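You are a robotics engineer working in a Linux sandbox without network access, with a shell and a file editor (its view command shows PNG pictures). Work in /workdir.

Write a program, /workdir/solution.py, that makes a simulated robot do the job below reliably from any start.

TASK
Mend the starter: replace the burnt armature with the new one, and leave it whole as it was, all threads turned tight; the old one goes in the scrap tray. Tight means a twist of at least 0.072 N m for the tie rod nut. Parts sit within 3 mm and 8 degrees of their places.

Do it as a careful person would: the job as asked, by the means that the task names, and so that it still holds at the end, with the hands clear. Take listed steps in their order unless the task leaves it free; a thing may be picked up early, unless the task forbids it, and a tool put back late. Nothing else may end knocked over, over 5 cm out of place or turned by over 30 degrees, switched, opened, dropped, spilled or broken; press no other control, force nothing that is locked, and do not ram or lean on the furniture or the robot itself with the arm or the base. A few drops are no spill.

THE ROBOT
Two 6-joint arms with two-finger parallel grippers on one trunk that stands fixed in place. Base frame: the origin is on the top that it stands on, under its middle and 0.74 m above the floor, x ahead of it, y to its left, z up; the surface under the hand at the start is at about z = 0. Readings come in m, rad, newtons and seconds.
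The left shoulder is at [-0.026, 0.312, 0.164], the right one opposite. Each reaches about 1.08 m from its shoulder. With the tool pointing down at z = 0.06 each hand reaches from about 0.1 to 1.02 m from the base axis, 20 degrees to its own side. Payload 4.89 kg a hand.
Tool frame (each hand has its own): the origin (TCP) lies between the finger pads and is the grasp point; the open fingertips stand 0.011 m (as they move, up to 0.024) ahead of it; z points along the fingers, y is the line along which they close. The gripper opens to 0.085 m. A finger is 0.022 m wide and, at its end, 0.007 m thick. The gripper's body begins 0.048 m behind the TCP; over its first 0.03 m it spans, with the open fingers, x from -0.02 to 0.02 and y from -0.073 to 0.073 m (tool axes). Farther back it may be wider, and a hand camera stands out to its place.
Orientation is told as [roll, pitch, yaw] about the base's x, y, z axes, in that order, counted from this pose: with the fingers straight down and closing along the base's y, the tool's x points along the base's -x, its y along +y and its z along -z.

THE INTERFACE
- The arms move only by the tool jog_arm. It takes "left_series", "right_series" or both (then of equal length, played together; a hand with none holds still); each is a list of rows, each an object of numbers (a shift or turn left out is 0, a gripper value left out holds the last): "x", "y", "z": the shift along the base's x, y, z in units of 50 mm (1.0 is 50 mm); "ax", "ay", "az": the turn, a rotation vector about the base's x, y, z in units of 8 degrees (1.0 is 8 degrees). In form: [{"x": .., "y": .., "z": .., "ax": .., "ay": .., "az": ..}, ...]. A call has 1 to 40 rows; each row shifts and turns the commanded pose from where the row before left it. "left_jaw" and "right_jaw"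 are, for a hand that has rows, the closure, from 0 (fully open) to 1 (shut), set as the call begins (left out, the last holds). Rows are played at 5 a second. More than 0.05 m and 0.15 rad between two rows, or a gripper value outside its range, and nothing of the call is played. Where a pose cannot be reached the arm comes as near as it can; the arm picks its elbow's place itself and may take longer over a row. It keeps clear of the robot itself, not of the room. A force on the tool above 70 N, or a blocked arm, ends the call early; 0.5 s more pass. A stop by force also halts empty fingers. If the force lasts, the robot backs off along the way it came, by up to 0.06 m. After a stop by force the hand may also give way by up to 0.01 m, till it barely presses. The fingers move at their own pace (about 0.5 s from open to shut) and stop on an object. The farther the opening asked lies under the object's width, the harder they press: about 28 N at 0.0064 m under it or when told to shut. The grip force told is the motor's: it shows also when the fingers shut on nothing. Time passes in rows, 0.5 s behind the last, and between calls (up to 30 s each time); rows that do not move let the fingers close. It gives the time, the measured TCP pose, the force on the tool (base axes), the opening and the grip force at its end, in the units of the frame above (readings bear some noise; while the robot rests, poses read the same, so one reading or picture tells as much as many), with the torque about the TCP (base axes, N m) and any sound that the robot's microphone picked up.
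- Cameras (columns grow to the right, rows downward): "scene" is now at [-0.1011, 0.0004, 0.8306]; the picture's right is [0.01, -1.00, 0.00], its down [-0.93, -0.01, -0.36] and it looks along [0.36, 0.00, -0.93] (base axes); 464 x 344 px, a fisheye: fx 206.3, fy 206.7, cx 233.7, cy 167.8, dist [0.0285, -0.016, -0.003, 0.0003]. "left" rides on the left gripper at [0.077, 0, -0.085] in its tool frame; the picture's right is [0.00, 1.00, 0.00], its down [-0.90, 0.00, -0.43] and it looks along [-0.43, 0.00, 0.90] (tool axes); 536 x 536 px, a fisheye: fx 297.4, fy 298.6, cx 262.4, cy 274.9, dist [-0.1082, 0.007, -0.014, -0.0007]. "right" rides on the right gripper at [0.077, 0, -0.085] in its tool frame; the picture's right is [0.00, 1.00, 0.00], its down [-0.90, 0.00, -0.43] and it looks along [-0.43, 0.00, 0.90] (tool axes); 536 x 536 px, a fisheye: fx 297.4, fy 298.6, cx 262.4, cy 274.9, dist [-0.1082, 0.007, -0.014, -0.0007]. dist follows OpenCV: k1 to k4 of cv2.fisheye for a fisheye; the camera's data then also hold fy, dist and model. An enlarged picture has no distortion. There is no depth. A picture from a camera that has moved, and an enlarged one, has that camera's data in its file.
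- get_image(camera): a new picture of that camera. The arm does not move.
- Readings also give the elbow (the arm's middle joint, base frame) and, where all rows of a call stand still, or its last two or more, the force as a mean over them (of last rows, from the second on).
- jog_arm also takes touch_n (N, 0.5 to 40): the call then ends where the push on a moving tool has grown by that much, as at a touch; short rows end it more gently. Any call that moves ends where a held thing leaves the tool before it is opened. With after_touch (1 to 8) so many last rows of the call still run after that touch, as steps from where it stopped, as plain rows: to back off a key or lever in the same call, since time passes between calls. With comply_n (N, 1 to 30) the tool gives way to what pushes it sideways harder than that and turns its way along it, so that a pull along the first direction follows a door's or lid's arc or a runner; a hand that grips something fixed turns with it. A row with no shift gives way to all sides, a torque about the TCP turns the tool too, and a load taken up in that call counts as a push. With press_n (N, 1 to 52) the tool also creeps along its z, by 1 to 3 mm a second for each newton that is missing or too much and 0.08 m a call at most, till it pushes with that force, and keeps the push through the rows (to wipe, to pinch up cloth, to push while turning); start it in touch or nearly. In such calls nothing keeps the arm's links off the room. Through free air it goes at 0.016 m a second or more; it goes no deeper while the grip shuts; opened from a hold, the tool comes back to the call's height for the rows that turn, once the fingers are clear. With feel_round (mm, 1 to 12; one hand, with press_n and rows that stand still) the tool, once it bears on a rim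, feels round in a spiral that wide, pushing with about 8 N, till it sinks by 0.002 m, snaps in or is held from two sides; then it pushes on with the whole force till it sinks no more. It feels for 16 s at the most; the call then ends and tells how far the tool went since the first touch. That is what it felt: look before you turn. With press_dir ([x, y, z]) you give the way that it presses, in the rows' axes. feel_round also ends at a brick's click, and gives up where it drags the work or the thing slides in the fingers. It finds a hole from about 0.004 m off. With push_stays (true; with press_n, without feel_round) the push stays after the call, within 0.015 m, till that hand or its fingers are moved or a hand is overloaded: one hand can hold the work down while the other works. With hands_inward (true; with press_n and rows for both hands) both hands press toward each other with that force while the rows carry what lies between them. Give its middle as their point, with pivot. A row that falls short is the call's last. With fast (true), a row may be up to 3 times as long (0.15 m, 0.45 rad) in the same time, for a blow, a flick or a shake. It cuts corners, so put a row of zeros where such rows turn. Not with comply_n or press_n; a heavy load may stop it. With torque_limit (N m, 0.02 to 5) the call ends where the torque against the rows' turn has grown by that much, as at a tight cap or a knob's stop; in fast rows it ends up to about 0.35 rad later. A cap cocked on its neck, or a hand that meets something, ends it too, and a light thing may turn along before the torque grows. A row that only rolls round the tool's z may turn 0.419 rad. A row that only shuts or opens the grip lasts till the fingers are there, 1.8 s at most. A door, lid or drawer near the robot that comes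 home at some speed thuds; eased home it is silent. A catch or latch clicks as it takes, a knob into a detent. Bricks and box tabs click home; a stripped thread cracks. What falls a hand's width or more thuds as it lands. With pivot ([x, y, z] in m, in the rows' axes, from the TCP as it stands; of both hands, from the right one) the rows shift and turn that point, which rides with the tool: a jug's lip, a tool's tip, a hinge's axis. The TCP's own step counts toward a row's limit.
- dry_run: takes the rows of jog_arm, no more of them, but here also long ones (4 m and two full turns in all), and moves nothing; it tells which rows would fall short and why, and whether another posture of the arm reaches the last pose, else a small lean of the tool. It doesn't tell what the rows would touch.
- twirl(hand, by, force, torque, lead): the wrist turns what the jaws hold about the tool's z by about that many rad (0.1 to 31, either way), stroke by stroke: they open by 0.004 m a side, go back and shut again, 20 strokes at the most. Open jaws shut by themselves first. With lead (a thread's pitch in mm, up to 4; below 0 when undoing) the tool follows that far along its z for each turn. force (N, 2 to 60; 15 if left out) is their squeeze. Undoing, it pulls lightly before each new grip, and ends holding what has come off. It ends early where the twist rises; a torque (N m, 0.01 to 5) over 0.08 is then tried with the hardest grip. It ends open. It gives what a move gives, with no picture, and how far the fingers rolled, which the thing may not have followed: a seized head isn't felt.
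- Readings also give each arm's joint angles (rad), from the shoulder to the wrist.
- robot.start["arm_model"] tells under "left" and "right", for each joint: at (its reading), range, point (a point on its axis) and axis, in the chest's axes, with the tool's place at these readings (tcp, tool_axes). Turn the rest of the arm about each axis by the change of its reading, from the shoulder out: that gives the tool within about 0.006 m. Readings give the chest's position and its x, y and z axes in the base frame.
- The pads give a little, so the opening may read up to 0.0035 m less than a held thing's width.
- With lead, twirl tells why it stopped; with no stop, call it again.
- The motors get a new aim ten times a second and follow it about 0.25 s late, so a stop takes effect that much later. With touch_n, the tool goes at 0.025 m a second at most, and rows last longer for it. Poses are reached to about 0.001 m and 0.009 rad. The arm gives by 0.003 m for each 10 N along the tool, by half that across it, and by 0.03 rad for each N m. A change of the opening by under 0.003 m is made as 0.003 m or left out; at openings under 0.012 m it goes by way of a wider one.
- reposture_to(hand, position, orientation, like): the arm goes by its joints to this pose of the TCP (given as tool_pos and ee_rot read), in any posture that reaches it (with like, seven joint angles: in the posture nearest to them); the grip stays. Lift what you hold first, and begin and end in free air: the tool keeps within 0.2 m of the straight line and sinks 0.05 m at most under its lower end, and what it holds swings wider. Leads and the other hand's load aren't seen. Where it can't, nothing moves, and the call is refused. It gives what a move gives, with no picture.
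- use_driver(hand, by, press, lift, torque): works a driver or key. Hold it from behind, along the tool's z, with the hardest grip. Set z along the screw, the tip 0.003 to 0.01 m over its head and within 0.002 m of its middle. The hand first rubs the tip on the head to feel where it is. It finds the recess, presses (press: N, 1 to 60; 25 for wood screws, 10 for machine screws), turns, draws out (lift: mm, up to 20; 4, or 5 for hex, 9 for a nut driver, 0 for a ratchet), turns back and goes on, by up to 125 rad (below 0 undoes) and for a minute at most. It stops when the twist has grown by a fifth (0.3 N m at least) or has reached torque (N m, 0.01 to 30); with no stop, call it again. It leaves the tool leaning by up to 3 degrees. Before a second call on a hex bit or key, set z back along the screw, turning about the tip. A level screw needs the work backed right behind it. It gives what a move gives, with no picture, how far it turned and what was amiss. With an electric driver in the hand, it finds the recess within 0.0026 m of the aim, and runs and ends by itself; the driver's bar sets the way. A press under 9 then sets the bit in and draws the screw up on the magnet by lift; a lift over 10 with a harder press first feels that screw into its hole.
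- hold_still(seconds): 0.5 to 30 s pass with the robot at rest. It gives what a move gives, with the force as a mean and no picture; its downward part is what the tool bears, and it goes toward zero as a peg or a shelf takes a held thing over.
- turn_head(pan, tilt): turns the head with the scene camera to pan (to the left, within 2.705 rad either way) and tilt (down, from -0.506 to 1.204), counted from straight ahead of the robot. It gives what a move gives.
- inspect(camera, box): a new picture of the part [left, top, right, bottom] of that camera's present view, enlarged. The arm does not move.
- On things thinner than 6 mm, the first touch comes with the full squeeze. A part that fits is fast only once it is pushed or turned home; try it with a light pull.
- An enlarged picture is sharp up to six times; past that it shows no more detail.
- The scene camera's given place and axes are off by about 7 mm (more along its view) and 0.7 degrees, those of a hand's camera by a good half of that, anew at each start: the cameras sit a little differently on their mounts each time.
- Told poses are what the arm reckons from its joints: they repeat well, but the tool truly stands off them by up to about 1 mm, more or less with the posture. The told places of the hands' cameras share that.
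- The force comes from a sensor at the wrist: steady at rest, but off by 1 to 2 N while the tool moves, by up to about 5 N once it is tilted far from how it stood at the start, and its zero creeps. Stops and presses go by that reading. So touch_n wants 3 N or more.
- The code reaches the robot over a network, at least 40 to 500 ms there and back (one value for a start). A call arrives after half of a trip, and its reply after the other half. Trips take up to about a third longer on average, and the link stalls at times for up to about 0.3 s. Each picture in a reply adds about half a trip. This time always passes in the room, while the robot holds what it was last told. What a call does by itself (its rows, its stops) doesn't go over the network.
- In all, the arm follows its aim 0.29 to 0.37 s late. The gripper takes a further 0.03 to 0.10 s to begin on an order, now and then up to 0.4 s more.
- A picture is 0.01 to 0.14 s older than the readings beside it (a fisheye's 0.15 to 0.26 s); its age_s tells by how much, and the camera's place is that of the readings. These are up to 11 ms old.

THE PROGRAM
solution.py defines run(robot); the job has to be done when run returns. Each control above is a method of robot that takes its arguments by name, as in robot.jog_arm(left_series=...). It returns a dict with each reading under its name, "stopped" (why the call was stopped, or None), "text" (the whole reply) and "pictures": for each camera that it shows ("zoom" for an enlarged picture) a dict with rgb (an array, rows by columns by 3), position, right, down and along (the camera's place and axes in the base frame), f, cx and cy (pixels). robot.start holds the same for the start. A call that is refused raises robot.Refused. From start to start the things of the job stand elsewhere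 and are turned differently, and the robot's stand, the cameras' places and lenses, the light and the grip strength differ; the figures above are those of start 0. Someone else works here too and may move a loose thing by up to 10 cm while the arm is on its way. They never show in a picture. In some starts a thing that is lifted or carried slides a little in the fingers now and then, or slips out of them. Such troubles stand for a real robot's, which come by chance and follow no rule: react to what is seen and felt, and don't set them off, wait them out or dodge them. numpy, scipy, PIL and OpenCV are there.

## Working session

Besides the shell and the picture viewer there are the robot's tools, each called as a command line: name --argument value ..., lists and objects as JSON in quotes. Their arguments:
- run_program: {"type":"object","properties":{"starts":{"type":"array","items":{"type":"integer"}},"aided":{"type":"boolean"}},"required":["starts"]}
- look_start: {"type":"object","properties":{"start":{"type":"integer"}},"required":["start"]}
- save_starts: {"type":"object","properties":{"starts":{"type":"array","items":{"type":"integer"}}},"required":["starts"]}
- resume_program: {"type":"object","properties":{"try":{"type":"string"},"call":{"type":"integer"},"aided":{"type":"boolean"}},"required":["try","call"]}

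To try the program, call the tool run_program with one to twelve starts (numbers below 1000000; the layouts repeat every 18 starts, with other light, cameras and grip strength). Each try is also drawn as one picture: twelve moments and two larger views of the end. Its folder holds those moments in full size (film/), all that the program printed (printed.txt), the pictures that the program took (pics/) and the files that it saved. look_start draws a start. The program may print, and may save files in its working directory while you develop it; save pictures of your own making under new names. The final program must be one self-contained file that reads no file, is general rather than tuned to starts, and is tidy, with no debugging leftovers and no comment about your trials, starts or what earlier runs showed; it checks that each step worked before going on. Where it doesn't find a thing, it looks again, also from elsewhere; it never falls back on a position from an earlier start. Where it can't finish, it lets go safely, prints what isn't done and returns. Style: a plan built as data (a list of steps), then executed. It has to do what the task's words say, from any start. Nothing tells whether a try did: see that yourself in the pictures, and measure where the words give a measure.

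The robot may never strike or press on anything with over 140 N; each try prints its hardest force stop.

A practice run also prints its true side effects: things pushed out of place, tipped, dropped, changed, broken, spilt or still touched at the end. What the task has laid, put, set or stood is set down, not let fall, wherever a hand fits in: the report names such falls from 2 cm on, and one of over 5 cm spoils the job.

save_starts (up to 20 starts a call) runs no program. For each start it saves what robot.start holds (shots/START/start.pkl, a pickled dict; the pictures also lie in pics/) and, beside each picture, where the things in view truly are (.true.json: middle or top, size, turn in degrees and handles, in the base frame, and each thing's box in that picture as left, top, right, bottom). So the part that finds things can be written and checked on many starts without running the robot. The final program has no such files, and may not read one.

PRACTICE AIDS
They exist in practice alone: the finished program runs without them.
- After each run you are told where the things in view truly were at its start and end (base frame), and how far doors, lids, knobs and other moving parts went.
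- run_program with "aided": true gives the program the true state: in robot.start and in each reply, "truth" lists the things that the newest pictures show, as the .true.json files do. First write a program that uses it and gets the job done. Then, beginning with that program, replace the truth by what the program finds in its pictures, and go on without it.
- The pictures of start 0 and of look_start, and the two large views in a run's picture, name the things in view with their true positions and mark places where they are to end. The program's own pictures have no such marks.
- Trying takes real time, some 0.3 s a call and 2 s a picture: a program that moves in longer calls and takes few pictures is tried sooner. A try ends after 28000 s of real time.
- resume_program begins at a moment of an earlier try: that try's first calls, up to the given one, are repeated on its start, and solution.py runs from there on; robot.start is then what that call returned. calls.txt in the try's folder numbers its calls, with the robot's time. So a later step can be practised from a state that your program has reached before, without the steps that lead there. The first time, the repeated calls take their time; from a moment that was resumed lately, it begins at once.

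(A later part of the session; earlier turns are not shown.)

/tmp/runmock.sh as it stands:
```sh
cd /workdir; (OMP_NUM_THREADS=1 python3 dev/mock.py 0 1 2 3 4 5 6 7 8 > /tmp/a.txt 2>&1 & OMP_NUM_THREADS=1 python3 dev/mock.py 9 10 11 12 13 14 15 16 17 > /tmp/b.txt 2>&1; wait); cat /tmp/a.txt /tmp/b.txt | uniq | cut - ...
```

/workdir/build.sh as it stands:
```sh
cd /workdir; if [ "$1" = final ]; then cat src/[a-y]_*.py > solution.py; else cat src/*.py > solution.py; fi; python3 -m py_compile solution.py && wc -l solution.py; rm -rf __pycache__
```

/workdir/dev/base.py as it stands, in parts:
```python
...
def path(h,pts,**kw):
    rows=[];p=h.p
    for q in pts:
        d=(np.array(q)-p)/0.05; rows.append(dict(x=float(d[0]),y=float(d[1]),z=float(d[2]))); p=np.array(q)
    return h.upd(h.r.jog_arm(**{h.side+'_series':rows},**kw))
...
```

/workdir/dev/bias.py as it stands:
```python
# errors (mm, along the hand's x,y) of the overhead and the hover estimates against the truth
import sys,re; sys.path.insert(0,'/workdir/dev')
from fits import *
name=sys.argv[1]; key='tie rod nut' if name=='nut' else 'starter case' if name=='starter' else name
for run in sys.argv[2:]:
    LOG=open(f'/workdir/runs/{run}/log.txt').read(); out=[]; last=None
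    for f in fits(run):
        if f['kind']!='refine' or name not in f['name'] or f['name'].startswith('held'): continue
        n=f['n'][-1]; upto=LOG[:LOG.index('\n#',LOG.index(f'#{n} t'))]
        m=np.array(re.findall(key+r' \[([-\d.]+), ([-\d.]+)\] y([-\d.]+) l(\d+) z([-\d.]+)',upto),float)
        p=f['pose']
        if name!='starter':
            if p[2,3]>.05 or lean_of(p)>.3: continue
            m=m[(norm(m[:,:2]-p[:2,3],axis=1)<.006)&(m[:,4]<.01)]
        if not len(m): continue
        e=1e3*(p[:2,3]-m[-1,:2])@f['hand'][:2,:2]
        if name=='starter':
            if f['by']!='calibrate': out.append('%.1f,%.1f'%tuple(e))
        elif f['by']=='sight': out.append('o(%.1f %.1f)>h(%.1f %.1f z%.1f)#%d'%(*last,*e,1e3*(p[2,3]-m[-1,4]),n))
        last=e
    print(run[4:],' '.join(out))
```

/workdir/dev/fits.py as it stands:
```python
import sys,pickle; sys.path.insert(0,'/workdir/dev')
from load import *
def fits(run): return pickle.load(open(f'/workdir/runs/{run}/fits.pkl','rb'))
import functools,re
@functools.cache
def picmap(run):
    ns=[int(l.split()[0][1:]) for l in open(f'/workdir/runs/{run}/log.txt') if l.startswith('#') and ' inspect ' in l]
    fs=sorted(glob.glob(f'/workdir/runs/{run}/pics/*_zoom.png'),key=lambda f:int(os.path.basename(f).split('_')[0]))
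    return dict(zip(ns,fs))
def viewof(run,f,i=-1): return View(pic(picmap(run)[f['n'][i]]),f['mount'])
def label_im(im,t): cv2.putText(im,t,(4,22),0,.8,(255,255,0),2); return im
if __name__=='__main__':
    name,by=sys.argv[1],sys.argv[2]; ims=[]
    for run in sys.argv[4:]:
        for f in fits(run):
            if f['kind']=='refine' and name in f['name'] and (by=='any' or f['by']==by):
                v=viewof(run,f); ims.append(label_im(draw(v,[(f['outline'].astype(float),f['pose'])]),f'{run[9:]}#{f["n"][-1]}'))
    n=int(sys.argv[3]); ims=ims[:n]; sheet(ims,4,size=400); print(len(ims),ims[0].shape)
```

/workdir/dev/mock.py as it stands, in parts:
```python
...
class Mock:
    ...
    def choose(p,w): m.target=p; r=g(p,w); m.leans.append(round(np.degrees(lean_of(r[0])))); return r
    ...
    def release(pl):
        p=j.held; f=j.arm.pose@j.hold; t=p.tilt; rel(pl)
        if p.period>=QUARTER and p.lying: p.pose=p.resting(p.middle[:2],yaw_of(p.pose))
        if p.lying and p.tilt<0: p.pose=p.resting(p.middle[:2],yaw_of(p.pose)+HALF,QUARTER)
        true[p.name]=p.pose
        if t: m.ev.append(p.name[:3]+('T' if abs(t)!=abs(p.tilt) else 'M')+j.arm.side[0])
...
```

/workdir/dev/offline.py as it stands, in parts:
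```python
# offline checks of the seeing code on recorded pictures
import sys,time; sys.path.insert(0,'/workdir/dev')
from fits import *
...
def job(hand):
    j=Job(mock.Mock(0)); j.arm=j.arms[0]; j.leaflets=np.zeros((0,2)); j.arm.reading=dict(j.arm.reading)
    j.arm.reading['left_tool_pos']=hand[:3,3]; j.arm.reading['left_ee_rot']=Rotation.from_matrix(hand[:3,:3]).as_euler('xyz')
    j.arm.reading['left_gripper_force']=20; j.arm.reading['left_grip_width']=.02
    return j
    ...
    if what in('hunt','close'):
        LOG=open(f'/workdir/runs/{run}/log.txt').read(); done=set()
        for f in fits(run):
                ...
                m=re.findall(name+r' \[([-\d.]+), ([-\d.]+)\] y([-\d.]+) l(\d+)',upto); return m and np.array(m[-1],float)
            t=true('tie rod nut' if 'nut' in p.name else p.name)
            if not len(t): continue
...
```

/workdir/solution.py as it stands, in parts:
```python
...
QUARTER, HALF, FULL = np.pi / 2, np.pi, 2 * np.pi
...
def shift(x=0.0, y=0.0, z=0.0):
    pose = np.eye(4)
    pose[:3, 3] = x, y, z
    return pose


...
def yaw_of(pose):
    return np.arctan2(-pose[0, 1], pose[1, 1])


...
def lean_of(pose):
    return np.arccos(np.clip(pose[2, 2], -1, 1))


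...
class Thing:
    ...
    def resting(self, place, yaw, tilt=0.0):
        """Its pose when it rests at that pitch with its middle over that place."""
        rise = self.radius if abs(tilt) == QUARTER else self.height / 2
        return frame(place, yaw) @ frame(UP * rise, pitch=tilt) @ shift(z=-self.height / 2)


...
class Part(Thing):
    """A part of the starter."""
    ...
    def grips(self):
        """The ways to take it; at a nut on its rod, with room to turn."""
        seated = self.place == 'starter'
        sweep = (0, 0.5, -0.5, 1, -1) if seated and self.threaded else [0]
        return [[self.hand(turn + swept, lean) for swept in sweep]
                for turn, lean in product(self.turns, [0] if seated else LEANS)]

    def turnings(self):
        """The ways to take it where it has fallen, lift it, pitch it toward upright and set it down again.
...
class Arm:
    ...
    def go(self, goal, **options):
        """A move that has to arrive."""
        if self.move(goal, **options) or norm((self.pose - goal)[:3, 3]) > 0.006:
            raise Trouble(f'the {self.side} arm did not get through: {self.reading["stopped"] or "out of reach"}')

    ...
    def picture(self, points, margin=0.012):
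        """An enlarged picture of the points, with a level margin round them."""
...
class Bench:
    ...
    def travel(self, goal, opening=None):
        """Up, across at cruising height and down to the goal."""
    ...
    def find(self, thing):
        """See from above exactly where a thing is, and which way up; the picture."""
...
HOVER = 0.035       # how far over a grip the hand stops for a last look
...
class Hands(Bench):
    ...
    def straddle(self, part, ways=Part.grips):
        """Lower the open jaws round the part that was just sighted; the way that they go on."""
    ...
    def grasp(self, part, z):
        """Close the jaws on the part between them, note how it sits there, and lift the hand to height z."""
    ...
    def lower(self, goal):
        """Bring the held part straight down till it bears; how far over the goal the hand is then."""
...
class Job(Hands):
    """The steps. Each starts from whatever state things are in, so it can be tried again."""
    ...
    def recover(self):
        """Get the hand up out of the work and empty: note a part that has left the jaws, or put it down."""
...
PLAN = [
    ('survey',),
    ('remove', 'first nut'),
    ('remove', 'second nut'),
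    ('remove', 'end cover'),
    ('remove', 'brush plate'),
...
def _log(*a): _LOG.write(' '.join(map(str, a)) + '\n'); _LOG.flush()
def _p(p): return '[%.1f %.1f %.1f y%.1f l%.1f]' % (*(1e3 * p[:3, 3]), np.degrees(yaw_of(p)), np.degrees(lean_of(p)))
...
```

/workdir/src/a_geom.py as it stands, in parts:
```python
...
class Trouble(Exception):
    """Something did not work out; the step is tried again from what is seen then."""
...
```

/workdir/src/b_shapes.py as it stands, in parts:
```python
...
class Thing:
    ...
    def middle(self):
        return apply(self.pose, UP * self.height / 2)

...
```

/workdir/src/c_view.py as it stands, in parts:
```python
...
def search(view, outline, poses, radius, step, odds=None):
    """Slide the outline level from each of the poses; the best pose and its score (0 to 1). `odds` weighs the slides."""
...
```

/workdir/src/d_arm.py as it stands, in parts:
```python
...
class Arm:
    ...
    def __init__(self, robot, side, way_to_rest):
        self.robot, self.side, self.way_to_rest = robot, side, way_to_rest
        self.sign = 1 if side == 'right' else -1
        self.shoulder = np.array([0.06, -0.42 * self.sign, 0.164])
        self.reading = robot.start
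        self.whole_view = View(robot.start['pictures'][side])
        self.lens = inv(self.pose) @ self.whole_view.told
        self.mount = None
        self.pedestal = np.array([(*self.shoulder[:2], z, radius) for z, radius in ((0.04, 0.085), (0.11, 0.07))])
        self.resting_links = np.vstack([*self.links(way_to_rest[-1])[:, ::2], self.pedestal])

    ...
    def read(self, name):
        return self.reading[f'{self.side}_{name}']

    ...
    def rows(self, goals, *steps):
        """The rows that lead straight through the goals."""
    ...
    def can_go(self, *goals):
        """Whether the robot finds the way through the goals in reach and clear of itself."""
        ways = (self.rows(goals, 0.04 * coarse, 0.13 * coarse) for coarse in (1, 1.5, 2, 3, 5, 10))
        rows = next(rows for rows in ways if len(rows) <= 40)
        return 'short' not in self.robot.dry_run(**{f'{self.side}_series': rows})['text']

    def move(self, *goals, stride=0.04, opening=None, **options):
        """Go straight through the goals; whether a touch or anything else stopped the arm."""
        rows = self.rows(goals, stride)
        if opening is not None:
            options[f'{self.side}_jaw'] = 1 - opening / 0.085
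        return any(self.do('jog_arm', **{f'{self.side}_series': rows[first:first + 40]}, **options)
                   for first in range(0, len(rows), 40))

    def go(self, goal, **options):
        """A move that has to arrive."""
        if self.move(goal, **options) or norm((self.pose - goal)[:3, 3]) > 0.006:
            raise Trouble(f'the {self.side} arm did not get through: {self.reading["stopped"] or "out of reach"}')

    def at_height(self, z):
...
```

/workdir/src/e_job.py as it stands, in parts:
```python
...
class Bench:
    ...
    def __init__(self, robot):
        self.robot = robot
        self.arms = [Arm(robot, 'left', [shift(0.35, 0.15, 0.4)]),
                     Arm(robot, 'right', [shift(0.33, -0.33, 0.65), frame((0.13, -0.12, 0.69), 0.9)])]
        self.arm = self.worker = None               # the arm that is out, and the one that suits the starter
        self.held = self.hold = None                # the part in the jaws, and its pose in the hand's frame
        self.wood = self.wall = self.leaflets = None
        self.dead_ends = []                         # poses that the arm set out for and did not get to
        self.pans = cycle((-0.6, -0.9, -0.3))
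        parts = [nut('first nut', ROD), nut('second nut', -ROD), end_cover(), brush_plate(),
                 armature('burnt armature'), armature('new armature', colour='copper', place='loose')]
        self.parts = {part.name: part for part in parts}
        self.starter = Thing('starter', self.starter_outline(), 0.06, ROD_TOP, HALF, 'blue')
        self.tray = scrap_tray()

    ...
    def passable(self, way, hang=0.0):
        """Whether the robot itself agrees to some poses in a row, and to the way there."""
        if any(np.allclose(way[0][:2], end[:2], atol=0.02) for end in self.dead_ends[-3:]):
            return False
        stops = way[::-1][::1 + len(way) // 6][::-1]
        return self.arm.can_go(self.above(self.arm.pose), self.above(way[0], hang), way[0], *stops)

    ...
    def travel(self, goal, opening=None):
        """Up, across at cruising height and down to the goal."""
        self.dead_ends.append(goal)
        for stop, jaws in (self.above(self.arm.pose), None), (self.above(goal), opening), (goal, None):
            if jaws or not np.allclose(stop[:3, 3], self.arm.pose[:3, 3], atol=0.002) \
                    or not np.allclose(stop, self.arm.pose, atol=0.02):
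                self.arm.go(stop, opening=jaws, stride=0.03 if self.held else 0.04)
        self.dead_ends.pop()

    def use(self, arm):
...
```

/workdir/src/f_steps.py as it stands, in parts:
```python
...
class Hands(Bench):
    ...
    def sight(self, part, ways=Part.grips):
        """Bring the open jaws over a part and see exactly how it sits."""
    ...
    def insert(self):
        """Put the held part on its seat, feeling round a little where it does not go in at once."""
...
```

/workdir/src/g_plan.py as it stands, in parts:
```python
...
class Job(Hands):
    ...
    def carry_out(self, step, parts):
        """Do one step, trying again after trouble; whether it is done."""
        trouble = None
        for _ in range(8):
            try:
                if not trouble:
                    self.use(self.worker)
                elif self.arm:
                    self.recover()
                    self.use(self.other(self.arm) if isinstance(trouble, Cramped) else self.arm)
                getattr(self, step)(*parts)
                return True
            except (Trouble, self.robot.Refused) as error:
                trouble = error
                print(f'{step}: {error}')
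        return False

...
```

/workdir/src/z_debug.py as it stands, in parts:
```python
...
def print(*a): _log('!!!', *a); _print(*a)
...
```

```bash
cd /workdir; cat > dev/ed.py <<'E'
def edit(path,*pairs):
    s=open('/workdir/src/'+path).read()
    for a,b in pairs:
        assert s.count(a)==1,(path,a,s.count(a))
        s=s.replace(a,b)
    open('/workdir/src/'+path,'w').write(s)
E
python3 - <<'E'
import sys; sys.path.insert(0,'/workdir/dev')
from ed import edit
edit('e_job.py',
('''        self.dead_ends = []                         # poses that the arm set out for and did not get to
''',''),
('''        if any(np.allclose(way[0][:2], end[:2], atol=0.02) for end in self.dead_ends[-3:]):
            return False
''',''),
('''        self.dead_ends.append(goal)
''',''),('''        self.dead_ends.pop()
''',''))
edit('d_arm.py',
('''        self.mount = None
''','''        self.mount = None
        self.dead_ends = []     # the poses that it has fallen short of in the present step
'''),
('''        ways = (self.rows(''','''        if any(np.allclose(goal[:2], end[:2], atol=0.02) for goal, end in product(goals[1:], self.dead_ends)):
            return False
        ways = (self.rows('''),
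('''        if self.move(goal, **options) or norm((self.pose - goal)[:3, 3]) > 0.006:
            raise Trouble(f'the {self.side} arm did not get through: {self.reading["stopped"] or "out of reach"}')
''','''        if self.move(goal, **options):
            raise Trouble(f'the {self.side} arm was stopped: {self.reading["stopped"]}')
        if norm((self.pose - goal)[:3, 3]) > 0.006:
            self.dead_ends.append(goal)
            raise Trouble(f'the {self.side} arm fell short')
'''))
edit('g_plan.py',('''        trouble = None
        for _ in range(8):''','''        trouble = None
        for arm in self.arms:
            arm.dead_ends = []
        for _ in range(8):'''))
E
cat > dev/resight.py <<'E'
# replays the hover sighting of loose parts on recorded pictures: errors along the hand's x,y and z
import sys,re; sys.path.insert(0,'/workdir/dev')
sys.argv,args=sys.argv[:1]+['none'],sys.argv[1:]
from offline import *
name=args[0]; key='tie rod nut' if name=='nut' else name; E=[]
for run in args[1:]:
    LOG=open(f'/workdir/runs/{run}/log.txt').read(); out=[]; last=None
    for f in fits(run):
        if f['kind']!='refine' or name not in f['name'] or f['name'].startswith('held'): continue
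        if f['by']=='sight' and len(f['n'])==2 and f['pose'][2,3]<.05:
            n=f['n'][-1]; upto=LOG[:LOG.index('\n#',LOG.index(f'#{n} t'))]
            m=np.array(re.findall(key+r' \[([-\d.]+), ([-\d.]+)\] y([-\d.]+) l(\d+) z([-\d.]+)',upto),float)
            j=job(f['hand']); p=j.parts[f['name']]; p.place='loose'; p.pose=last['pose']
            m=m[(norm(m[:,:2]-p.middle[:2],axis=1)<.006)&(m[:,4]<.01)]
            if not len(m): continue
            j.find=lambda t:viewof(run,f,0); j.travel=lambda *a:0; j.choose=lambda *a:[np.eye(4)]; j.arm.picture=lambda *a:viewof(run,f,1)
            try: j.sight(p)
            except Trouble as e: out.append('TROUBLE#%d'%n); continue
            e=1e3*(p.middle[:2]-m[-1,:2])@f['hand'][:2,:2]; E.append(e)
            out.append('(%.1f %.1f z%.1f)'%(*e,1e3*p.level))
        last=f
    print(run[9:],''.join(out),end=' | ')
print('\nmean',np.mean(E,0),'sd',np.std(E,0))
E
R=$(ls runs | grep "^01[67]"); for n in nut 'end cover' 'brush plate' 'new armature'; do python3 dev/resight.py "$n" $R | cut -c1-1100; done
```

```text
10 (-0.4 -0.5 z0.0)(-0.2 -0.1 z0.0) | 15  | 18 (-0.7 -0.1 z0.0)(-0.5 -0.0 z0.0) | 22 (0.2 1.0 z0.0)(0.7 -0.0 z0.0) | 23 (-0.6 0.7 z0.0)(-0.3 0.7 z0.0)(-0.8 0.1 z0.0) | 26 (-2.3 -0.1 z0.0)(-0.1 2.0 z0.0) | 29 (-1.6 -1.6 z-0.0)(-1.4 0.4 z-0.0)(-0.4 1.1 z0.0) | 34 (-0.4 0.6 z0.0)(-0.8 -0.2 z0.0)(-0.9 -0.2 z0.0)(-0.9 -0.0 z0.0)(-0.9 -0.2 z0.0)(-0.5 -0.1 z0.0) | 1 (0.0 -0.3 z-0.0)(-0.5 -1.4 z0.0) | 13 (-0.1 0.3 z0.0)(-0.1 0.2 z0.0)(0.2 0.1 z0.0) | 14 (-0.0 0.2 z0.0)(0.2 0.7 z0.0)(-0.3 0.2 z0.0) | 17 (0.1 -0.8 z0.0)(-0.5 -0.4 z0.0) | 2 (0.2 -0.1 z0.0)(-0.3 -0.4 z0.0) | 3 (0.0 -0.9 z-0.0)(0.2 0.3 z-0.0) | 6 (-0.5 0.4 z0.0) | 9 (0.6 0.5 z0.0)(0.7 0.6 z0.0) | 
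mean [-0.35  0.07] sd [0.61 0.65]
10 (-0.1 0.2 z0.0) | 15 (0.9 -0.9 z0.0)(-2.3 0.0 z7.3)(-2.4 0.4 z7.2)(-2.1 0.3 z7.3)(-2.9 -0.4 z0.0)(-2.6 0.1 z7.2)(-2.3 -0.7 z7.2) | 18 (0.7 1.0 z-0.0) | 22 (-0.0 -0.2 z-0.0) | 23 (-0.5 0.3 z0.0)(-0.5 -0.2 z0.0) | 26 (-1.1 0.3 z0.0) | 29 (0.2 -1.3 z0.0) | 34 (0.0 -0.1 z0.0) | 1 (0.5 -0.7 z0.0) | 13 (1.0 -0.4 z-0.0) | 14 (-0.0 0.3 z0.0) | 17 (0.5 -0.7 z0.0) | 2 (-0.2 0.3 z0.0) | 3 (1.0 0.5 z-0.0) | 6 (0.3 0.3 z0.0) | 9 (0.9 0.3 z0.0) | 
mean [-0.48 -0.07] sd [1.27 0.52]
10 (-0.2 0.8 z0.0) | 15 (-0.3 0.8 z-0.0) | 18 (0.4 0.1 z0.0) | 22 (0.1 0.6 z0.0)(0.5 0.8 z0.0) | 23 (0.2 0.7 z0.0)(0.5 1.0 z-0.0) | 26 (-1.6 1.5 z0.0) | 29 (-1.3 -0.2 z0.0) | 34 (0.2 -0.4 z0.0) | 1 (0.7 -0.9 z-0.0) | 13 (-0.3 0.3 z0.0) | 14 (-0.5 0.7 z0.0)(0.8 0.2 z0.0) | 17 (-0.6 0.8 z0.0) | 2 (0.2 1.1 z0.0) | 3 (0.4 -0.5 z0.0) | 6 (0.2 1.0 z0.0) | 9 (-0.1 0.5 z-0.0) | 
mean [-0.02  0.48] sd [0.61 0.6 ]
10 (-0.8 -0.5 z0.0) | 15 (0.6 0.9 z0.0) | 18 (-0.7 0.4 z0.0)(-0.2 0.6 z0.0) | 22 (0.2 -0.3 z6.0) | 23 (0.0 1.0 z0.0) | 26 (2.4 1.0 z0.0)(2.3 1.5 z0.0)(2.2 1.8 z0.0)(0.0 1.6 z0.0)(-1.7 1.3 z0.0)(-1.8 0.6 z0.0) | 29 (-1.0 1.2 z0.0) | 34 (-0.4 0.4 z0.0) | 1 (-0.7 -1.1 z0.0) | 13 (0.1 0.3 z0.0)(0.1 -0.3 z0.0) | 14 (-0.1 0.0 z0.0) | 17 (-1.0 -0.3 z0.0) | 2 (-0.6 -0.3 z0.0) | 3 (0.2 -1.1 z0.0) | 6 (0.1 0.2 z0.0) | 9 (0.3 0.5 z0.0) | 
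mean [-0.01  0.41] sd [1.08 0.79]
```

```bash
cd /workdir; for r in 016_start26 016_start29 016_start34 017_start13 017_start1 017_start3; do echo $r; grep "refine starter" runs/$r/log.txt | awk '/\]  \[/{print; exit} {printf "%s%s,%s,%s ", $3,"",$4,$5}' | cut -c1-260; done; python3 dev/bias.py starter 016_start26 016_start29 | cut -c1-300; (timeout 550 python3 dev/offline.py close 016_start26 016_start10 016_start29 > /tmp/c1.txt 2>&1 &  timeout 550 python3 dev/offline.py close 016_start23 016_start34 016_start18 > /tmp/c2.txt 2>&1; wait); cat /tmp/c1.txt /tmp/c2.txt | sed 's/ \(new\|bru\|end\) 0\.[0-9]*\(\^[0-9]*\)\?//g'
```

```text
016_start26
[359.2,-280.8,-2.6 [354.0,-279.9,-2.5 [353.8,-279.4,-2.4 [352.5,-285.3,-1.7 [357.3,-286.2,-2.8 [357.5,-285.8,-2.2    refine starter [355.7 -283.0 0.0 y90.0 l0.0]  [ 2.8  3.3 -0.9 -1.7 -3.5 -0.9]
016_start29
[253.6,-386.6,0.8 [255.9,-385.6,2.3 [255.7,-385.4,1.9 [254.3,-382.6,1.6 [251.8,-384.1,1.5 [252.1,-383.6,2.3    refine starter [254.0 -384.7 0.0 y89.7 l0.0]  [-2.4 -1.   1.9  2.3  1.9 -0.8]
016_start34
[303.1,-441.2,-5.8 [311.7,-437.0,-5.8 [311.3,-437.0,-6.5 [306.9,-428.8,-5.7 [299.1,-433.1,-6.5 [299.0,-432.1,-5.6    refine starter [305.3 -435.0 0.0 y89.9 l0.0]  [-6.3 -0.2 -6.3 -2.9 -0.6  2. ]
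017_start13
[355.3,-236.4,2.7 [356.7,-234.8,4.6 [356.5,-234.4,3.5 [354.4,-233.7,3.6 [353.5,-235.2,3.5 [353.6,-235.3,4.6    refine starter [355.1 -235.0 0.0 y90.1 l0.0]  [-1.9  0.   4.6  6.5  1.3 -0.3]
017_start1
[311.4,-285.5,-4.3 [305.3,-278.6,-4.3 [305.0,-278.3,-3.8 [296.9,-284.9,-2.7 [303.7,-292.0,-3.7 [303.3,-291.7,-4.0    refine starter [304.3 -285.2 0.0 y89.9 l0.0]  [-1.8  5.7 -1.4 -7.6  1.7  6.3]
017_start3
[306.9,-236.4,-2.9 [306.4,-234.5,-2.1 [306.2,-234.1,-2.3 [303.5,-234.9,-2.1 [304.1,-237.3,-2.2 [304.2,-237.1,-2.0    refine starter [305.2 -235.8 0.0 y89.8 l0.0]  [ -1.5  -0.6  -2.  -10.    1.    2.1]
start26 2.0,-0.6 1.4,-0.8 1.7,-1.1 1.6,-0.9 1.6,-0.8 1.3,-0.9 -2.0,1.1 -1.7,1.2 -1.7,1.3 -1.8,0.8 -1.6,0.8 -1.7,1.0 -1.9,1.0 -1.8,1.0 -1.9,1.0 -1.9,0.7 -2.4,1.0 -2.5,1.1 -2.5,0.8 -2.5,0.9 -2.1,0.7 -2.1,0.7 -2.3,0.8 -2.3,0.6 -2.1,0.7 -2.1,0.6
start29 0.4,1.3 0.4,1.2 0.4,1.4 0.7,1.3 0.4,1.5 0.4,1.5 0.7,1.3 0.5,1.3 0.3,1.2 1.0,1.6 -1.0,-1.0 -0.4,1.5 -0.5,-1.0 0.6,1.5 -0.3,1.6 -0.2,1.5 0.3,1.5 -0.1,1.5 -0.1,1.7 -0.1,1.7 -0.1,1.6 0.1,1.7 -0.1,1.5 0.8,1.3
start26  fir 0.81 sec 0.64[#183 d0 l180/0] fir 0.62[#652 d0 l180/0] sec 0.80[#753 d0 l180/0]
start10  fir 0.74^7 sec 0.77^7 fir 0.74^7 sec 0.78^7
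start29  fir 0.75[#111 d0 l180/0] sec 0.72 fir 0.78 sec 0.75 sec 0.72
start23  fir 0.72 sec 0.75[#294 d559 l0/0] fir 0.72 sec 0.77^7 sec 0.73^7
start34  fir 0.75 sec 0.76[#182 d0 l180/0] fir 0.74 fir 0.75 fir 0.76 fir 0.76^7 fir 0.75 sec 0.72
start18  fir 0.89[#105 d0 l180/0] sec 0.84[#178 d0 l180/0] fir 0.80^13 sec 0.78^10
```

```bash
cd /workdir; cat > dev/probe_upset.py <<'E'


def _upset(self, part, times):
    self.find(part)
    for k in range(times):
        if k:
            part.lost = True; self.find(part)
            if not part.lying: _log('PROBE not lying'); break
            part.pose = part.resting((*part.middle[:2], part.level), yaw_of(part.pose) + HALF, part.tilt)
        else:
            part.pose = part.resting((*part.middle[:2], part.level), yaw_of(part.pose), HALF)
        try: way = self.choose(part, part.turnings())
        except Cramped: _log('PROBE cramped'); break
        self.travel(shift(z=HOVER) @ way[0], part.span + part.play)
        _, lifted, turned, end = self.straddle(part, Part.turnings)
        self.grasp(part, lifted[2, 3]); self.arm.go(turned, stride=0.01); self.lower(end); self.release('loose')
    part.lost = True
    self.find(part); _log('PROBE result', part.name, _p(part.pose))
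    ways = [w for w in part.grips() if lean_of(w[0]) < .01]
    self.travel(shift(z=HOVER) @ self.choose(part, ways)[0], part.span + part.play)
    self.arm.picture(part.points, 0.016); _log('PROBE hover')
def _try(times):
    def step(self, part):
        try: _upset(self, part, times)
        except Trouble as e: _log('PROBE trouble', e); part.lost = True; self.recover()
    return step
Job.upset1, Job.upset2 = _try(1), _try(2)
PLAN[2:2] = [('upset2', 'first nut')]
PLAN[4:4] = [('upset1', 'second nut')]
PLAN[6:6] = [('upset1', 'end cover')]
PLAN[8:8] = [('upset1', 'brush plate')]
E
bash build.sh; cat dev/probe_upset.py >> solution.py; python3 -c "
exec(open('solution.py').read().replace(\"open('log.txt', 'w')\",\"open('/tmp/l.txt','w')\")); print(PLAN[:11])"; sed -n 60,80p dev/mock.py | cut -c1-200
```

```text
1479 solution.py
[('survey',), ('remove', 'first nut'), ('upset2', 'first nut'), ('remove', 'second nut'), ('upset1', 'second nut'), ('remove', 'end cover'), ('upset1', 'end cover'), ('remove', 'brush plate'), ('upset1', 'brush plate'), ('scrap', 'burnt armature'), ('fit', 'new armature')]
        assert 0<=box[0]<box[2]<=535 and 0<=box[1]<box[3]<=535,box
        return {'pictures':{'zoom':s.start['pictures'][camera]}}
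G0=View.ground
def rect(c,size,yaw): return np.all(abs((GROUND-c[:2])@frame(yaw=np.radians(yaw))[:2,:2])<np.array(size[:2])/2,-1)
def trial(k,upset=None,seed=0,**kw):
    rng=np.random.default_rng(seed*100+k)
    m=Mock(k,**kw); j=m.job=Job(m); S=SS[k]; m.r['left_moment']=m.r['right_moment']=[0,0,0]; true={'new armature':m.A}
    def search(view,outline,poses,*a):
        if outline is j.starter.outline: return m.S@frame(yaw=HALF),.6
        if outline is j.tray.outline: return m.tray,.6
        p=[p for p in j.parts.values() if p.outline is outline][0]; m.target=p
        if p.place=='starter': return j.starter.pose@p.seat,.6
        return true[p.name],.6
    def patch(v,c,z,al): return {'blue':m.S[:2,3],'red':m.tray[:2,3],'copper':apply(true['new armature'],UP*.054)[:2] if j.parts['new armature'].place=='loose' else None}[c]
    lf=m.T.get('starter motor leaflet') or dict(centre=[S[0]+.29,S[1]-.03,0],size=[.42,.193],yaw=90)
    ov=[f for f in sorted(glob.glob('/workdir/runs/*/pics/007_zoom.png')) if int(f.split('/')[3].split('start')[1])%18==k and int(f.split('/')[3][:3]) in (10,12,*range(16,999))][::-1]
    def ground(v,c,z=0):
        if ov and c in('wood','pale'): return G0(View(pic(ov[0])),c) if m.step==('survey',) else np.ones(GROUND.shape[:2],bool)
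        leaf=rect(lf['centre'],lf['size'],lf['yaw'])
        if c=='pale': return leaf
        if c=='red': return leaf&False
```

```bash
cd /workdir; bash /tmp/runmock.sh 2>&1 | cut -c1-60 | tr '\n' ';'
```

```text
0 OK left real sim 1491 cpu 17 lean 0 tray room 20.0 lean 30;1 OK left real sim 1487 cpu 21 lean 0 tray room 20.0 lean 30;2 OK left real sim 1506 cpu 20 lean 20 tray room 20.0 lean 3;3 OK left real sim 1497 cpu 18 lean 0 tray room 20.0 lean 30;4 OK left real sim 1608 cpu 18 lean 10 tray room 17.7 lean 4;5 OK right real sim 1529 cpu 19 lean 30 tray room 20.0 lean ;6 OK left real sim 1495 cpu 20 lean 0 tray room 20.0 lean 30;7 OK left real sim 1478 cpu 20 lean 0 tray room 20.0 lean 30;8 OK left real sim 1547 cpu 19 lean 45 tray room 20.0 lean 3;9 OK left real sim 1477 cpu 16 lean 0 tray room 20.0 lean 30;10 OK left real sim 1637 cpu 19 lean 0 tray room 20.0 lean 4;11 OK left real sim 1637 cpu 18 lean 10 tray room 11.5 lean ;12 OK left real sim 1483 cpu 19 lean 10 tray room 20.0 lean ;13 OK left real sim 1500 cpu 20 lean 0 tray room 20.0 lean 3;14 OK left real sim 1502 cpu 20 lean 0 tray room 20.0 lean 3;15 OK left real sim 1599 cpu 19 lean 10 tray room 20.0 lean ;16 OK right real sim 1547 cpu 21 lean 0 tray room 20.0 lean ;17 OK left real sim 1483 cpu 20 lean 30 tray room 20.0 lean ;
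```

run_program --starts '[0,4,5,8,12,7]' --aided true

```text
start 0: the program ran to its end; ended at 2367 s after 982 calls; force stops 0; side effects: none; picture: runs/018_start0/film.png
truly, at the start (base frame, m): new armature middle [0.255, -0.289, 0.054], turned 7.0 degrees; brush plate middle [0.355, -0.235, 0.099], turned -90.0 degrees; end cover middle [0.355, -0.235, 0.118], turned -90.0 degrees; tie rod nut middle [0.355, -0.196, 0.134], turned -90.0 degrees; tie rod nut middle [0.355, -0.274, 0.134], turned -90.0 degrees; scrap top [0.384, -0.428, 0.004], turned -91.0 degrees; scrap tray middle [0.384, -0.428, 0.02], turned -91.0 degrees; starter case middle [0.355, -0.235, 0.071], turned -90.0 degrees; armature stand middle [0.44, -0.04, 0.015], turned -90.0 degrees; thrust collar middle [0.46, 0.115, 0.022], turned -90.0 degrees; black gear middle [0.377, 0.135, 0.019], turned -90.0 degrees; shaft nut middle [0.28, 0.145, 0.018], turned -90.0 degrees; thrust collar middle [0.46, 0.177, 0.022], turned -90.0 degrees; small splined gear middle [0.37, 0.23, 0.019], turned -90.0 degrees; starter motor leaflet middle [0.646, -0.264, 0.133], turned -94.0 degrees; bronze bush middle [0.455, 0.238, 0.02], turned -90.0 degrees
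truly, at the end (base frame, m): new armature middle [0.355, -0.234, 0.067], turned -83.0 degrees; brush plate middle [0.355, -0.235, 0.099], turned -91.0 degrees; end cover middle [0.355, -0.234, 0.119], turned -90.0 degrees; tie rod nut middle [0.336, -0.132, 0.007], turned 116.0 degrees; tie rod nut middle [0.299, -0.105, 0.006], turned -52.0 degrees; burnt armature middle [0.387, -0.419, 0.024], turned -15.0 degrees; scrap top [0.383, -0.432, 0.004], turned -91.0 degrees; black gear middle [0.377, 0.135, 0.019], turned -90.0 degrees; shaft nut middle [0.28, 0.145, 0.018], turned -90.0 degrees; small splined gear middle [0.37, 0.23, 0.019], turned -90.0 degrees; thrust collar middle [0.46, 0.177, 0.022], turned -90.0 degrees; thrust collar middle [0.46, 0.115, 0.022], turned -90.0 degrees; seal sleeve middle [0.28, 0.225, 0.017], turned -90.0 degrees; bronze bush middle [0.455, 0.238, 0.02], turned -90.0 degrees; gearbox mainshaft middle [0.365, 0.35, 0.104], turned -90.0 degrees; armature stand middle [0.438, -0.032, 0.015], turned -88.0 degrees
run_down: the first nut is no longer there
run_down: the first nut is no longer there
run_down: the first nut is no longer there
run_down: the first nut is no longer there
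run_down: the first nut is no longer there
run_down: the jaws missed the first nut
run_down: the first nut is no longer there
run_down: the first nut is no longer there
Not done: run_down first nut; run_down second nut; tighten first nut; tighten second nut; withdraw

start 4: the program ran to its end; ended at 2164 s after 1012 calls; force stops 0; side effects: none; picture: runs/018_start4/film.png
truly, at the start (base frame, m): new armature middle [0.323, -0.213, 0.06], turned -139.0 degrees; brush plate middle [0.255, -0.385, 0.099], turned -90.0 degrees; end cover middle [0.255, -0.385, 0.118], turned -90.0 degrees; tie rod nut middle [0.255, -0.346, 0.134], turned -90.0 degrees; tie rod nut middle [0.255, -0.424, 0.134], turned -90.0 degrees; scrap top [0.278, -0.573, 0.004], turned -79.0 degrees; starter motor leaflet middle [0.524, -0.307, 0.133], turned -92.0 degrees; scrap tray middle [0.278, -0.573, 0.02], turned -79.0 degrees; starter case middle [0.255, -0.385, 0.071], turned -90.0 degrees; thrust collar middle [0.36, -0.035, 0.022], turned -90.0 degrees; mainshaft leaflet middle [0.559, 0.2, 0.133], turned -90.0 degrees; thrust collar middle [0.36, 0.027, 0.022], turned -90.0 degrees; bronze bush middle [0.355, 0.088, 0.02], turned -90.0 degrees; armature stand middle [0.338, -0.215, 0.015], turned -85.0 degrees; black gear middle [0.277, -0.015, 0.019], turned -90.0 degrees; small splined gear middle [0.27, 0.08, 0.019], turned -90.0 degrees
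truly, at the end (base frame, m): new armature middle [0.255, -0.385, 0.067], turned 149.0 degrees; brush plate middle [0.255, -0.385, 0.099], turned -90.0 degrees; end cover middle [0.255, -0.385, 0.12], turned -90.0 degrees; tie rod nut middle [0.075, -0.298, 0.006], turned 156.0 degrees; burnt armature middle [0.285, -0.562, 0.024], turned -16.0 degrees; scrap top [0.278, -0.574, 0.004], turned -79.0 degrees; gearbox mainshaft middle [0.265, 0.2, 0.104], turned -90.0 degrees; mainshaft leaflet middle [0.559, 0.2, 0.133], turned -90.0 degrees; bronze bush middle [0.355, 0.088, 0.02], turned -90.0 degrees; small splined gear middle [0.27, 0.08, 0.019], turned -90.0 degrees; thrust collar middle [0.36, 0.027, 0.022], turned -90.0 degrees; double sliding gear middle [0.27, 0.32, 0.029], turned -90.0 degrees; thrust collar middle [0.36, -0.035, 0.022], turned -90.0 degrees; black gear middle [0.277, -0.015, 0.019], turned -90.0 degrees; seal sleeve middle [0.18, 0.075, 0.017], turned -90.0 degrees; shaft nut middle [0.18, -0.005, 0.018], turned -90.0 degrees
fit: the new armature does not go home
fit: the new armature has left the jaws
run_down: the left arm has no room to take the second nut
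run_down: the right arm fell short
run_down: the right arm has no room to take the second nut
run_down: the left arm has no room to take the second nut
run_down: the right arm has no room to take the second nut
run_down: the left arm has no room to take the second nut
run_down: the right arm has no room to take the second nut
run_down: the left arm has no room to take the second nut
Not done: run_down second nut; tighten first nut; tighten second nut; withdraw

start 5: the program ran to its end; ended at 1916 s after 840 calls; force stops 0; side effects: none; picture: runs/018_start5/film.png
truly, at the start (base frame, m): new armature middle [0.464, -0.311, 0.054], turned 141.0 degrees; brush plate middle [0.355, -0.385, 0.099], turned -90.0 degrees; end cover middle [0.355, -0.385, 0.118], turned -90.0 degrees; tie rod nut middle [0.355, -0.346, 0.134], turned -90.0 degrees; tie rod nut middle [0.355, -0.424, 0.134], turned -90.0 degrees; scrap top [0.35, -0.57, 0.004], turned -93.0 degrees; black gear middle [0.377, -0.015, 0.019], turned -90.0 degrees; thrust collar middle [0.46, -0.035, 0.022], turned -90.0 degrees; thrust collar middle [0.46, 0.027, 0.022], turned -90.0 degrees; starter case middle [0.355, -0.385, 0.071], turned -90.0 degrees; shaft nut middle [0.28, -0.005, 0.018], turned -90.0 degrees; small splined gear middle [0.37, 0.08, 0.019], turned -90.0 degrees; bronze bush middle [0.455, 0.088, 0.02], turned -90.0 degrees; armature stand middle [0.44, -0.19, 0.015], turned -90.0 degrees; seal sleeve middle [0.28, 0.075, 0.017], turned -90.0 degrees; scrap tray middle [0.35, -0.57, 0.02], turned -93.0 degrees
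truly, at the end (base frame, m): new armature middle [0.354, -0.385, 0.067], turned 52.0 degrees; brush plate middle [0.354, -0.385, 0.099], turned -90.0 degrees; end cover middle [0.354, -0.384, 0.118], turned -90.0 degrees; tie rod nut middle [0.354, -0.346, 0.134], turned 96.0 degrees; tie rod nut middle [0.354, -0.424, 0.134], turned -54.0 degrees; burnt armature middle [0.346, -0.557, 0.024], turned 27.0 degrees; scrap top [0.35, -0.571, 0.004], turned -93.0 degrees; gearbox mainshaft middle [0.365, 0.2, 0.104], turned -90.0 degrees; small splined gear middle [0.37, 0.08, 0.019], turned -90.0 degrees; seal sleeve middle [0.28, 0.075, 0.017], turned -90.0 degrees; bronze bush middle [0.455, 0.088, 0.02], turned -90.0 degrees; double sliding gear middle [0.37, 0.32, 0.029], turned -90.0 degrees; thrust collar middle [0.46, 0.027, 0.022], turned -90.0 degrees; black gear middle [0.377, -0.015, 0.019], turned -90.0 degrees; shaft nut middle [0.28, -0.005, 0.018], turned -90.0 degrees; thrust collar middle [0.46, -0.035, 0.022], turned -90.0 degrees
remove: the end cover has left the jaws
run_down: the first nut has left the jaws
run_down: the jaws missed the first nut
The starter is mended and the burnt armature is in the scrap tray.

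start 8: the program ran to its end; ended at 1497 s after 730 calls; force stops 0; side effects: none; picture: runs/018_start8/film.png
truly, at the start (base frame, m): new armature middle [0.335, -0.145, 0.02], turned 87.0 degrees; brush plate middle [0.355, -0.285, 0.099], turned -90.0 degrees; end cover middle [0.355, -0.285, 0.118], turned -90.0 degrees; tie rod nut middle [0.355, -0.246, 0.134], turned -90.0 degrees; tie rod nut middle [0.355, -0.324, 0.134], turned -90.0 degrees; scrap top [0.373, -0.483, 0.004], turned -90.0 degrees; starter motor leaflet middle [0.629, -0.219, 0.133], turned -90.0 degrees; scrap tray middle [0.373, -0.483, 0.02], turned -90.0 degrees; starter case middle [0.355, -0.285, 0.071], turned -90.0 degrees; armature stand middle [0.432, -0.07, 0.015], turned -83.0 degrees; thrust collar middle [0.46, 0.065, 0.022], turned -90.0 degrees; thrust collar middle [0.46, 0.127, 0.022], turned -90.0 degrees; black gear middle [0.377, 0.085, 0.019], turned -90.0 degrees; bronze bush middle [0.455, 0.188, 0.02], turned -90.0 degrees; small splined gear middle [0.37, 0.18, 0.019], turned -90.0 degrees; shaft nut middle [0.28, 0.095, 0.018], turned -90.0 degrees
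truly, at the end (base frame, m): new armature middle [0.355, -0.285, 0.067], turned 54.0 degrees; brush plate middle [0.355, -0.285, 0.099], turned -91.0 degrees; end cover middle [0.176, -0.155, 0.014], turned 115.0 degrees; tie rod nut middle [0.252, -0.275, 0.006], turned -124.0 degrees; tie rod nut middle [0.372, -0.047, 0.006], turned -42.0 degrees; burnt armature middle [0.368, -0.473, 0.024], turned 30.0 degrees; scrap top [0.373, -0.483, 0.004], turned -90.0 degrees; small splined gear middle [0.37, 0.18, 0.019], turned -90.0 degrees; black gear middle [0.377, 0.085, 0.019], turned -90.0 degrees; seal sleeve middle [0.28, 0.175, 0.017], turned -90.0 degrees; gearbox mainshaft middle [0.365, 0.3, 0.104], turned -90.0 degrees; shaft nut middle [0.28, 0.095, 0.018], turned -90.0 degrees; thrust collar middle [0.46, 0.127, 0.022], turned -90.0 degrees; bronze bush middle [0.455, 0.188, 0.02], turned -90.0 degrees; thrust collar middle [0.46, 0.065, 0.022], turned -90.0 degrees
fit: the jaws missed the end cover
fit: the jaws missed the end cover
fit: the jaws missed the end cover
fit: the jaws missed the end cover
fit: the jaws missed the end cover
fit: the jaws missed the end cover
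fit: the jaws missed the end cover
fit: the jaws missed the end cover
Not done: fit end cover; run_down first nut; run_down second nut; tighten first nut; tighten second nut; withdraw

start 12: the program ran to its end; ended at 1626 s after 770 calls; force stops 0; side effects: none; picture: runs/018_start12/film.png
truly, at the start (base frame, m): new armature middle [0.125, -0.169, 0.054], turned -120.0 degrees; brush plate middle [0.255, -0.235, 0.099], turned -90.0 degrees; end cover middle [0.255, -0.235, 0.118], turned -90.0 degrees; tie rod nut middle [0.255, -0.196, 0.134], turned -90.0 degrees; tie rod nut middle [0.255, -0.274, 0.134], turned -90.0 degrees; scrap top [0.267, -0.402, 0.004], turned -88.0 degrees; scrap tray middle [0.267, -0.402, 0.02], turned -88.0 degrees; starter case middle [0.255, -0.235, 0.071], turned -90.0 degrees; starter motor leaflet middle [0.537, -0.103, 0.133], turned -90.0 degrees; armature stand middle [0.34, -0.04, 0.015], turned -90.0 degrees; thrust collar middle [0.36, 0.115, 0.022], turned -90.0 degrees; black gear middle [0.277, 0.135, 0.019], turned -90.0 degrees; thrust collar middle [0.36, 0.177, 0.022], turned -90.0 degrees
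truly, at the end (base frame, m): new armature middle [0.255, -0.234, 0.067], turned -121.0 degrees; brush plate middle [0.255, -0.234, 0.099], turned -91.0 degrees; end cover middle [0.254, -0.234, 0.118], turned -91.0 degrees; tie rod nut middle [0.255, -0.195, 0.134], turned 40.0 degrees; tie rod nut middle [0.254, -0.273, 0.134], turned -119.0 degrees; burnt armature middle [0.277, -0.394, 0.024], turned -27.0 degrees; scrap top [0.267, -0.403, 0.004], turned -88.0 degrees; thrust collar middle [0.36, 0.177, 0.022], turned -90.0 degrees; thrust collar middle [0.36, 0.115, 0.022], turned -90.0 degrees; black gear middle [0.277, 0.135, 0.019], turned -90.0 degrees; bronze bush middle [0.355, 0.238, 0.02], turned -90.0 degrees; small splined gear middle [0.27, 0.23, 0.019], turned -90.0 degrees; shaft nut middle [0.18, 0.145, 0.018], turned -90.0 degrees; gearbox mainshaft middle [0.265, 0.35, 0.104], turned -90.0 degrees; seal sleeve middle [0.18, 0.225, 0.017], turned -90.0 degrees; mainshaft leaflet middle [0.559, 0.35, 0.133], turned -90.0 degrees
remove: the left arm was stopped: stopped in row 32 (left hand): the held thing left the tool; the commanded pose is now the measured one
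The starter is mended and the burnt armature is in the scrap tray.

start 7: the program ran to its end; ended at 1866 s after 903 calls; force stops 0; side effects: none; picture: runs/018_start7/film.png
truly, at the start (base frame, m): new armature middle [0.141, -0.236, 0.054], turned 138.0 degrees; brush plate middle [0.255, -0.235, 0.099], turned -90.0 degrees; end cover middle [0.255, -0.235, 0.118], turned -90.0 degrees; tie rod nut middle [0.255, -0.196, 0.134], turned -90.0 degrees; tie rod nut middle [0.255, -0.274, 0.134], turned -90.0 degrees; scrap top [0.281, -0.397, 0.004], turned -91.0 degrees; armature stand middle [0.34, -0.04, 0.015], turned -90.0 degrees; starter motor leaflet middle [0.532, -0.254, 0.133], turned -88.0 degrees; thrust collar middle [0.36, 0.115, 0.022], turned -90.0 degrees; starter case middle [0.255, -0.235, 0.071], turned -90.0 degrees; black gear middle [0.277, 0.135, 0.019], turned -90.0 degrees; thrust collar middle [0.36, 0.177, 0.022], turned -90.0 degrees; scrap tray middle [0.281, -0.397, 0.02], turned -91.0 degrees; shaft nut middle [0.18, 0.145, 0.018], turned -90.0 degrees; bronze bush middle [0.355, 0.238, 0.02], turned -90.0 degrees
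truly, at the end (base frame, m): new armature middle [0.254, -0.235, 0.067], turned 94.0 degrees; brush plate middle [0.254, -0.234, 0.099], turned 179.0 degrees; end cover middle [0.254, -0.234, 0.118], turned -90.0 degrees; tie rod nut middle [0.254, -0.195, 0.134], turned 37.0 degrees; tie rod nut middle [0.254, -0.273, 0.134], turned -120.0 degrees; burnt armature middle [0.285, -0.383, 0.023], turned -173.0 degrees; scrap top [0.281, -0.399, 0.004], turned -91.0 degrees; thrust collar middle [0.36, 0.177, 0.022], turned -90.0 degrees; thrust collar middle [0.36, 0.115, 0.022], turned -90.0 degrees; black gear middle [0.277, 0.135, 0.019], turned -90.0 degrees; bronze bush middle [0.355, 0.238, 0.02], turned -90.0 degrees; small splined gear middle [0.27, 0.23, 0.019], turned -90.0 degrees; shaft nut middle [0.18, 0.145, 0.018], turned -90.0 degrees; gearbox mainshaft middle [0.265, 0.35, 0.104], turned -90.0 degrees; seal sleeve middle [0.18, 0.225, 0.017], turned -90.0 degrees; mainshaft leaflet middle [0.559, 0.35, 0.133], turned -90.0 degrees
remove: the brush plate has left the jaws
run_down: the jaws missed the first nut
The starter is mended and the burnt armature is in the scrap tray.
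```

```bash
cd /workdir; cat > dev/brief.py <<'E'
# compact story of a run: steps, troubles, grasps, adopted poses, true poses after releases
import sys,re
run=sys.argv[1]; pat=sys.argv[2] if len(sys.argv)>2 else '.'
L=open(f'/workdir/runs/{run}/log.txt').read().split('\n'); on=False; out=[]; n=0; part=''
for l in L:
    if l.startswith('=== STEP'):
        on=bool(re.search(pat,l)); m=re.search(r"\['(.*)'\]",l); part=m[1] if m else ''
        if on: out.append('\n'+l[9:].replace("'",''))
    if l.startswith('#'): n=int(l.split()[0][1:])
    if not on: continue
    key='tie rod nut' if 'nut' in part else part
    m=re.search(r'\[([-\d.]+) ([-\d.]+) ([-\d.]+) y([-\d.]+) l([\d.]+)\]',l)
    if l.startswith('!!!'): out.append('!'+l.split(': ',1)[-1][:40].replace('the ','')+'\n  ')
    elif 'PROBE' in l: out.append(l[:22])
    elif l.startswith('   refine '+part) and part: out.append('e%d(%.0f %.0f %.0f y%.0f l%.0f)'%(n,*map(float,m.groups())))
    elif 'jaws<grasp' in l: out.append('G(l%.0f w%.1f)'%(float(m[5]),1e3*float(re.search(r' w(\S+)',l)[1])))
    elif 'jaws<release' in l: out.append('REL(z%.0f l%.0f)'%(float(m[3]),float(m[5])))
    elif 'twirl' in l and '#' in l: out.append('tw')
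    elif 'TRUE' in l and part:
        for t in re.findall(key+r' \[([-\d.]+), ([-\d.]+)\] y([-\d.]+) l(\d+) z([-\d.]+)',l):
            s='T(%.0f %.0f y%.0f l%s z%.0f)'%(1e3*float(t[0]),1e3*float(t[1]),float(t[2]),t[3],1e3*float(t[4]))
            if out[-1].startswith('T('): out.pop()
            out.append(s)
print(run,' '.join(out))
E
for s in 0 4 5 7 8 12; do python3 dev/brief.py 018_start$s upset | cut -c1-420; done
```

```text
018_start0 
upset2 [first nut] e120(324 -129 0 y-37 l0) G(l55 w11.9) T(333 -125 y112 l91 z-1) REL(z26 l35) T(332 -129 y110 l98 z-1) e140(328 -136 15 y28 l90) G(l65 w6.7) T(336 -132 y116 l99 z-2) PROBE trouble the jaws T(336 -132 y116 l98 z-1) 
upset1 [second nut] e216(300 -106 0 y-52 l0) G(l55 w14.0) T(299 -105 y-52 l0 z0) PROBE trouble the jaws 
upset1 [end cover] e264(240 -152 0 y120 l0) PROBE cramped e272(239 -153 -3 y120 l0) PROBE result end cover PROBE hover 
upset1 [brush plate] e317(300 -46 0 y132 l0) PROBE trouble the fing
018_start4 
upset2 [first nut] e107(204 -287 0 y-68 l0) PROBE cramped e115(204 -286 10 y-77 l0) PROBE result first nut PROBE hover 
upset1 [second nut] e190(167 -311 0 y-161 l0) PROBE cramped e198(167 -310 9 y-161 l180) PROBE result second nu T(75 -298 y156 l0 z0) PROBE hover 
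upset1 [end cover] e239(156 -226 0 y110 l0) PROBE cramped e247(156 -226 -3 y109 l0) PROBE result end cover PROBE hover 
upset1 [brush plate] e288(193 -130 0 y118 l0) PROBE cramped e296(192 -130 3 y117 l0) PROBE result brush pla PROBE hover
018_start5 
upset2 [first nut] e108(311 -285 0 y-111 l0) PROBE cramped e116(312 -285 15 y-71 l180) PROBE result first nut PROBE hover 
upset1 [second nut] e192(311 -236 0 y-66 l0) PROBE cramped e200(312 -236 6 y-46 l0) PROBE result second nu PROBE hover 
upset1 [end cover] e245(305 -103 -3 y-153 l0) PROBE cramped e253(306 -103 -3 y-153 l0) PROBE result end cover PROBE hover 
upset1 [brush plate] e296(252 -249 0 y-170 l0) PROBE cramped e304(253 -250 6 y-170 l0) PROBE result brush pla PROBE hover
018_start7 
upset2 [first nut] e113(240 -132 0 y-66 l0) PROBE cramped e121(240 -132 9 y-66 l180) PROBE result first nut PROBE hover 
upset1 [second nut] e196(204 -107 0 y-75 l0) PROBE cramped e208(204 -108 16 y-45 l0) PROBE result second nu PROBE hover 
upset1 [end cover] e249(131 -94 0 y113 l0) PROBE cramped e257(130 -93 -3 y112 l0) PROBE result end cover PROBE hover 
upset1 [brush plate] e302(250 -81 3 y-145 l0) G(l65 w52.0) PROBE trouble the jaws
018_start8 
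upset2 [first nut] e106(252 -275 0 y-72 l0) PROBE cramped e114(251 -275 13 y-92 l0) PROBE result first nut PROBE hover 
upset1 [second nut] e182(372 -47 0 y-42 l0) PROBE cramped e190(373 -47 4 y-52 l0) PROBE result second nu PROBE hover 
upset1 [end cover] e227(204 -215 0 y115 l0) G(l55 w58.0) T(204 -217 y115 l110 z-1) REL(z60 l55) T(175 -156 y115 l180 z0) e247(175 -156 24 y116 l180) PROBE result end cover PROBE hover 
upset1 [brush plate] e300(192 -262 0 y112 l0) PROBE cramped e308(192 -263 3 y112 l0) PROBE result brush pla PROBE hover
018_start12 
upset2 [first nut] e104(276 -129 4 y-126 l0) PROBE cramped e116(276 -129 10 y-156 l0) PROBE result first nut PROBE hover 
upset1 [second nut] e188(252 -93 0 y-56 l0) PROBE cramped e200(253 -95 16 y-56 l0) PROBE result second nu PROBE hover 
upset1 [end cover] e240(193 -46 0 y122 l0) PROBE cramped e248(192 -47 -3 y121 l0) PROBE result end cover PROBE hover 
upset1 [brush plate] e288(385 -190 0 y130 l0) PROBE cramped e296(385 -191 6 y130 l0) PROBE result brush pla PROBE hover
```

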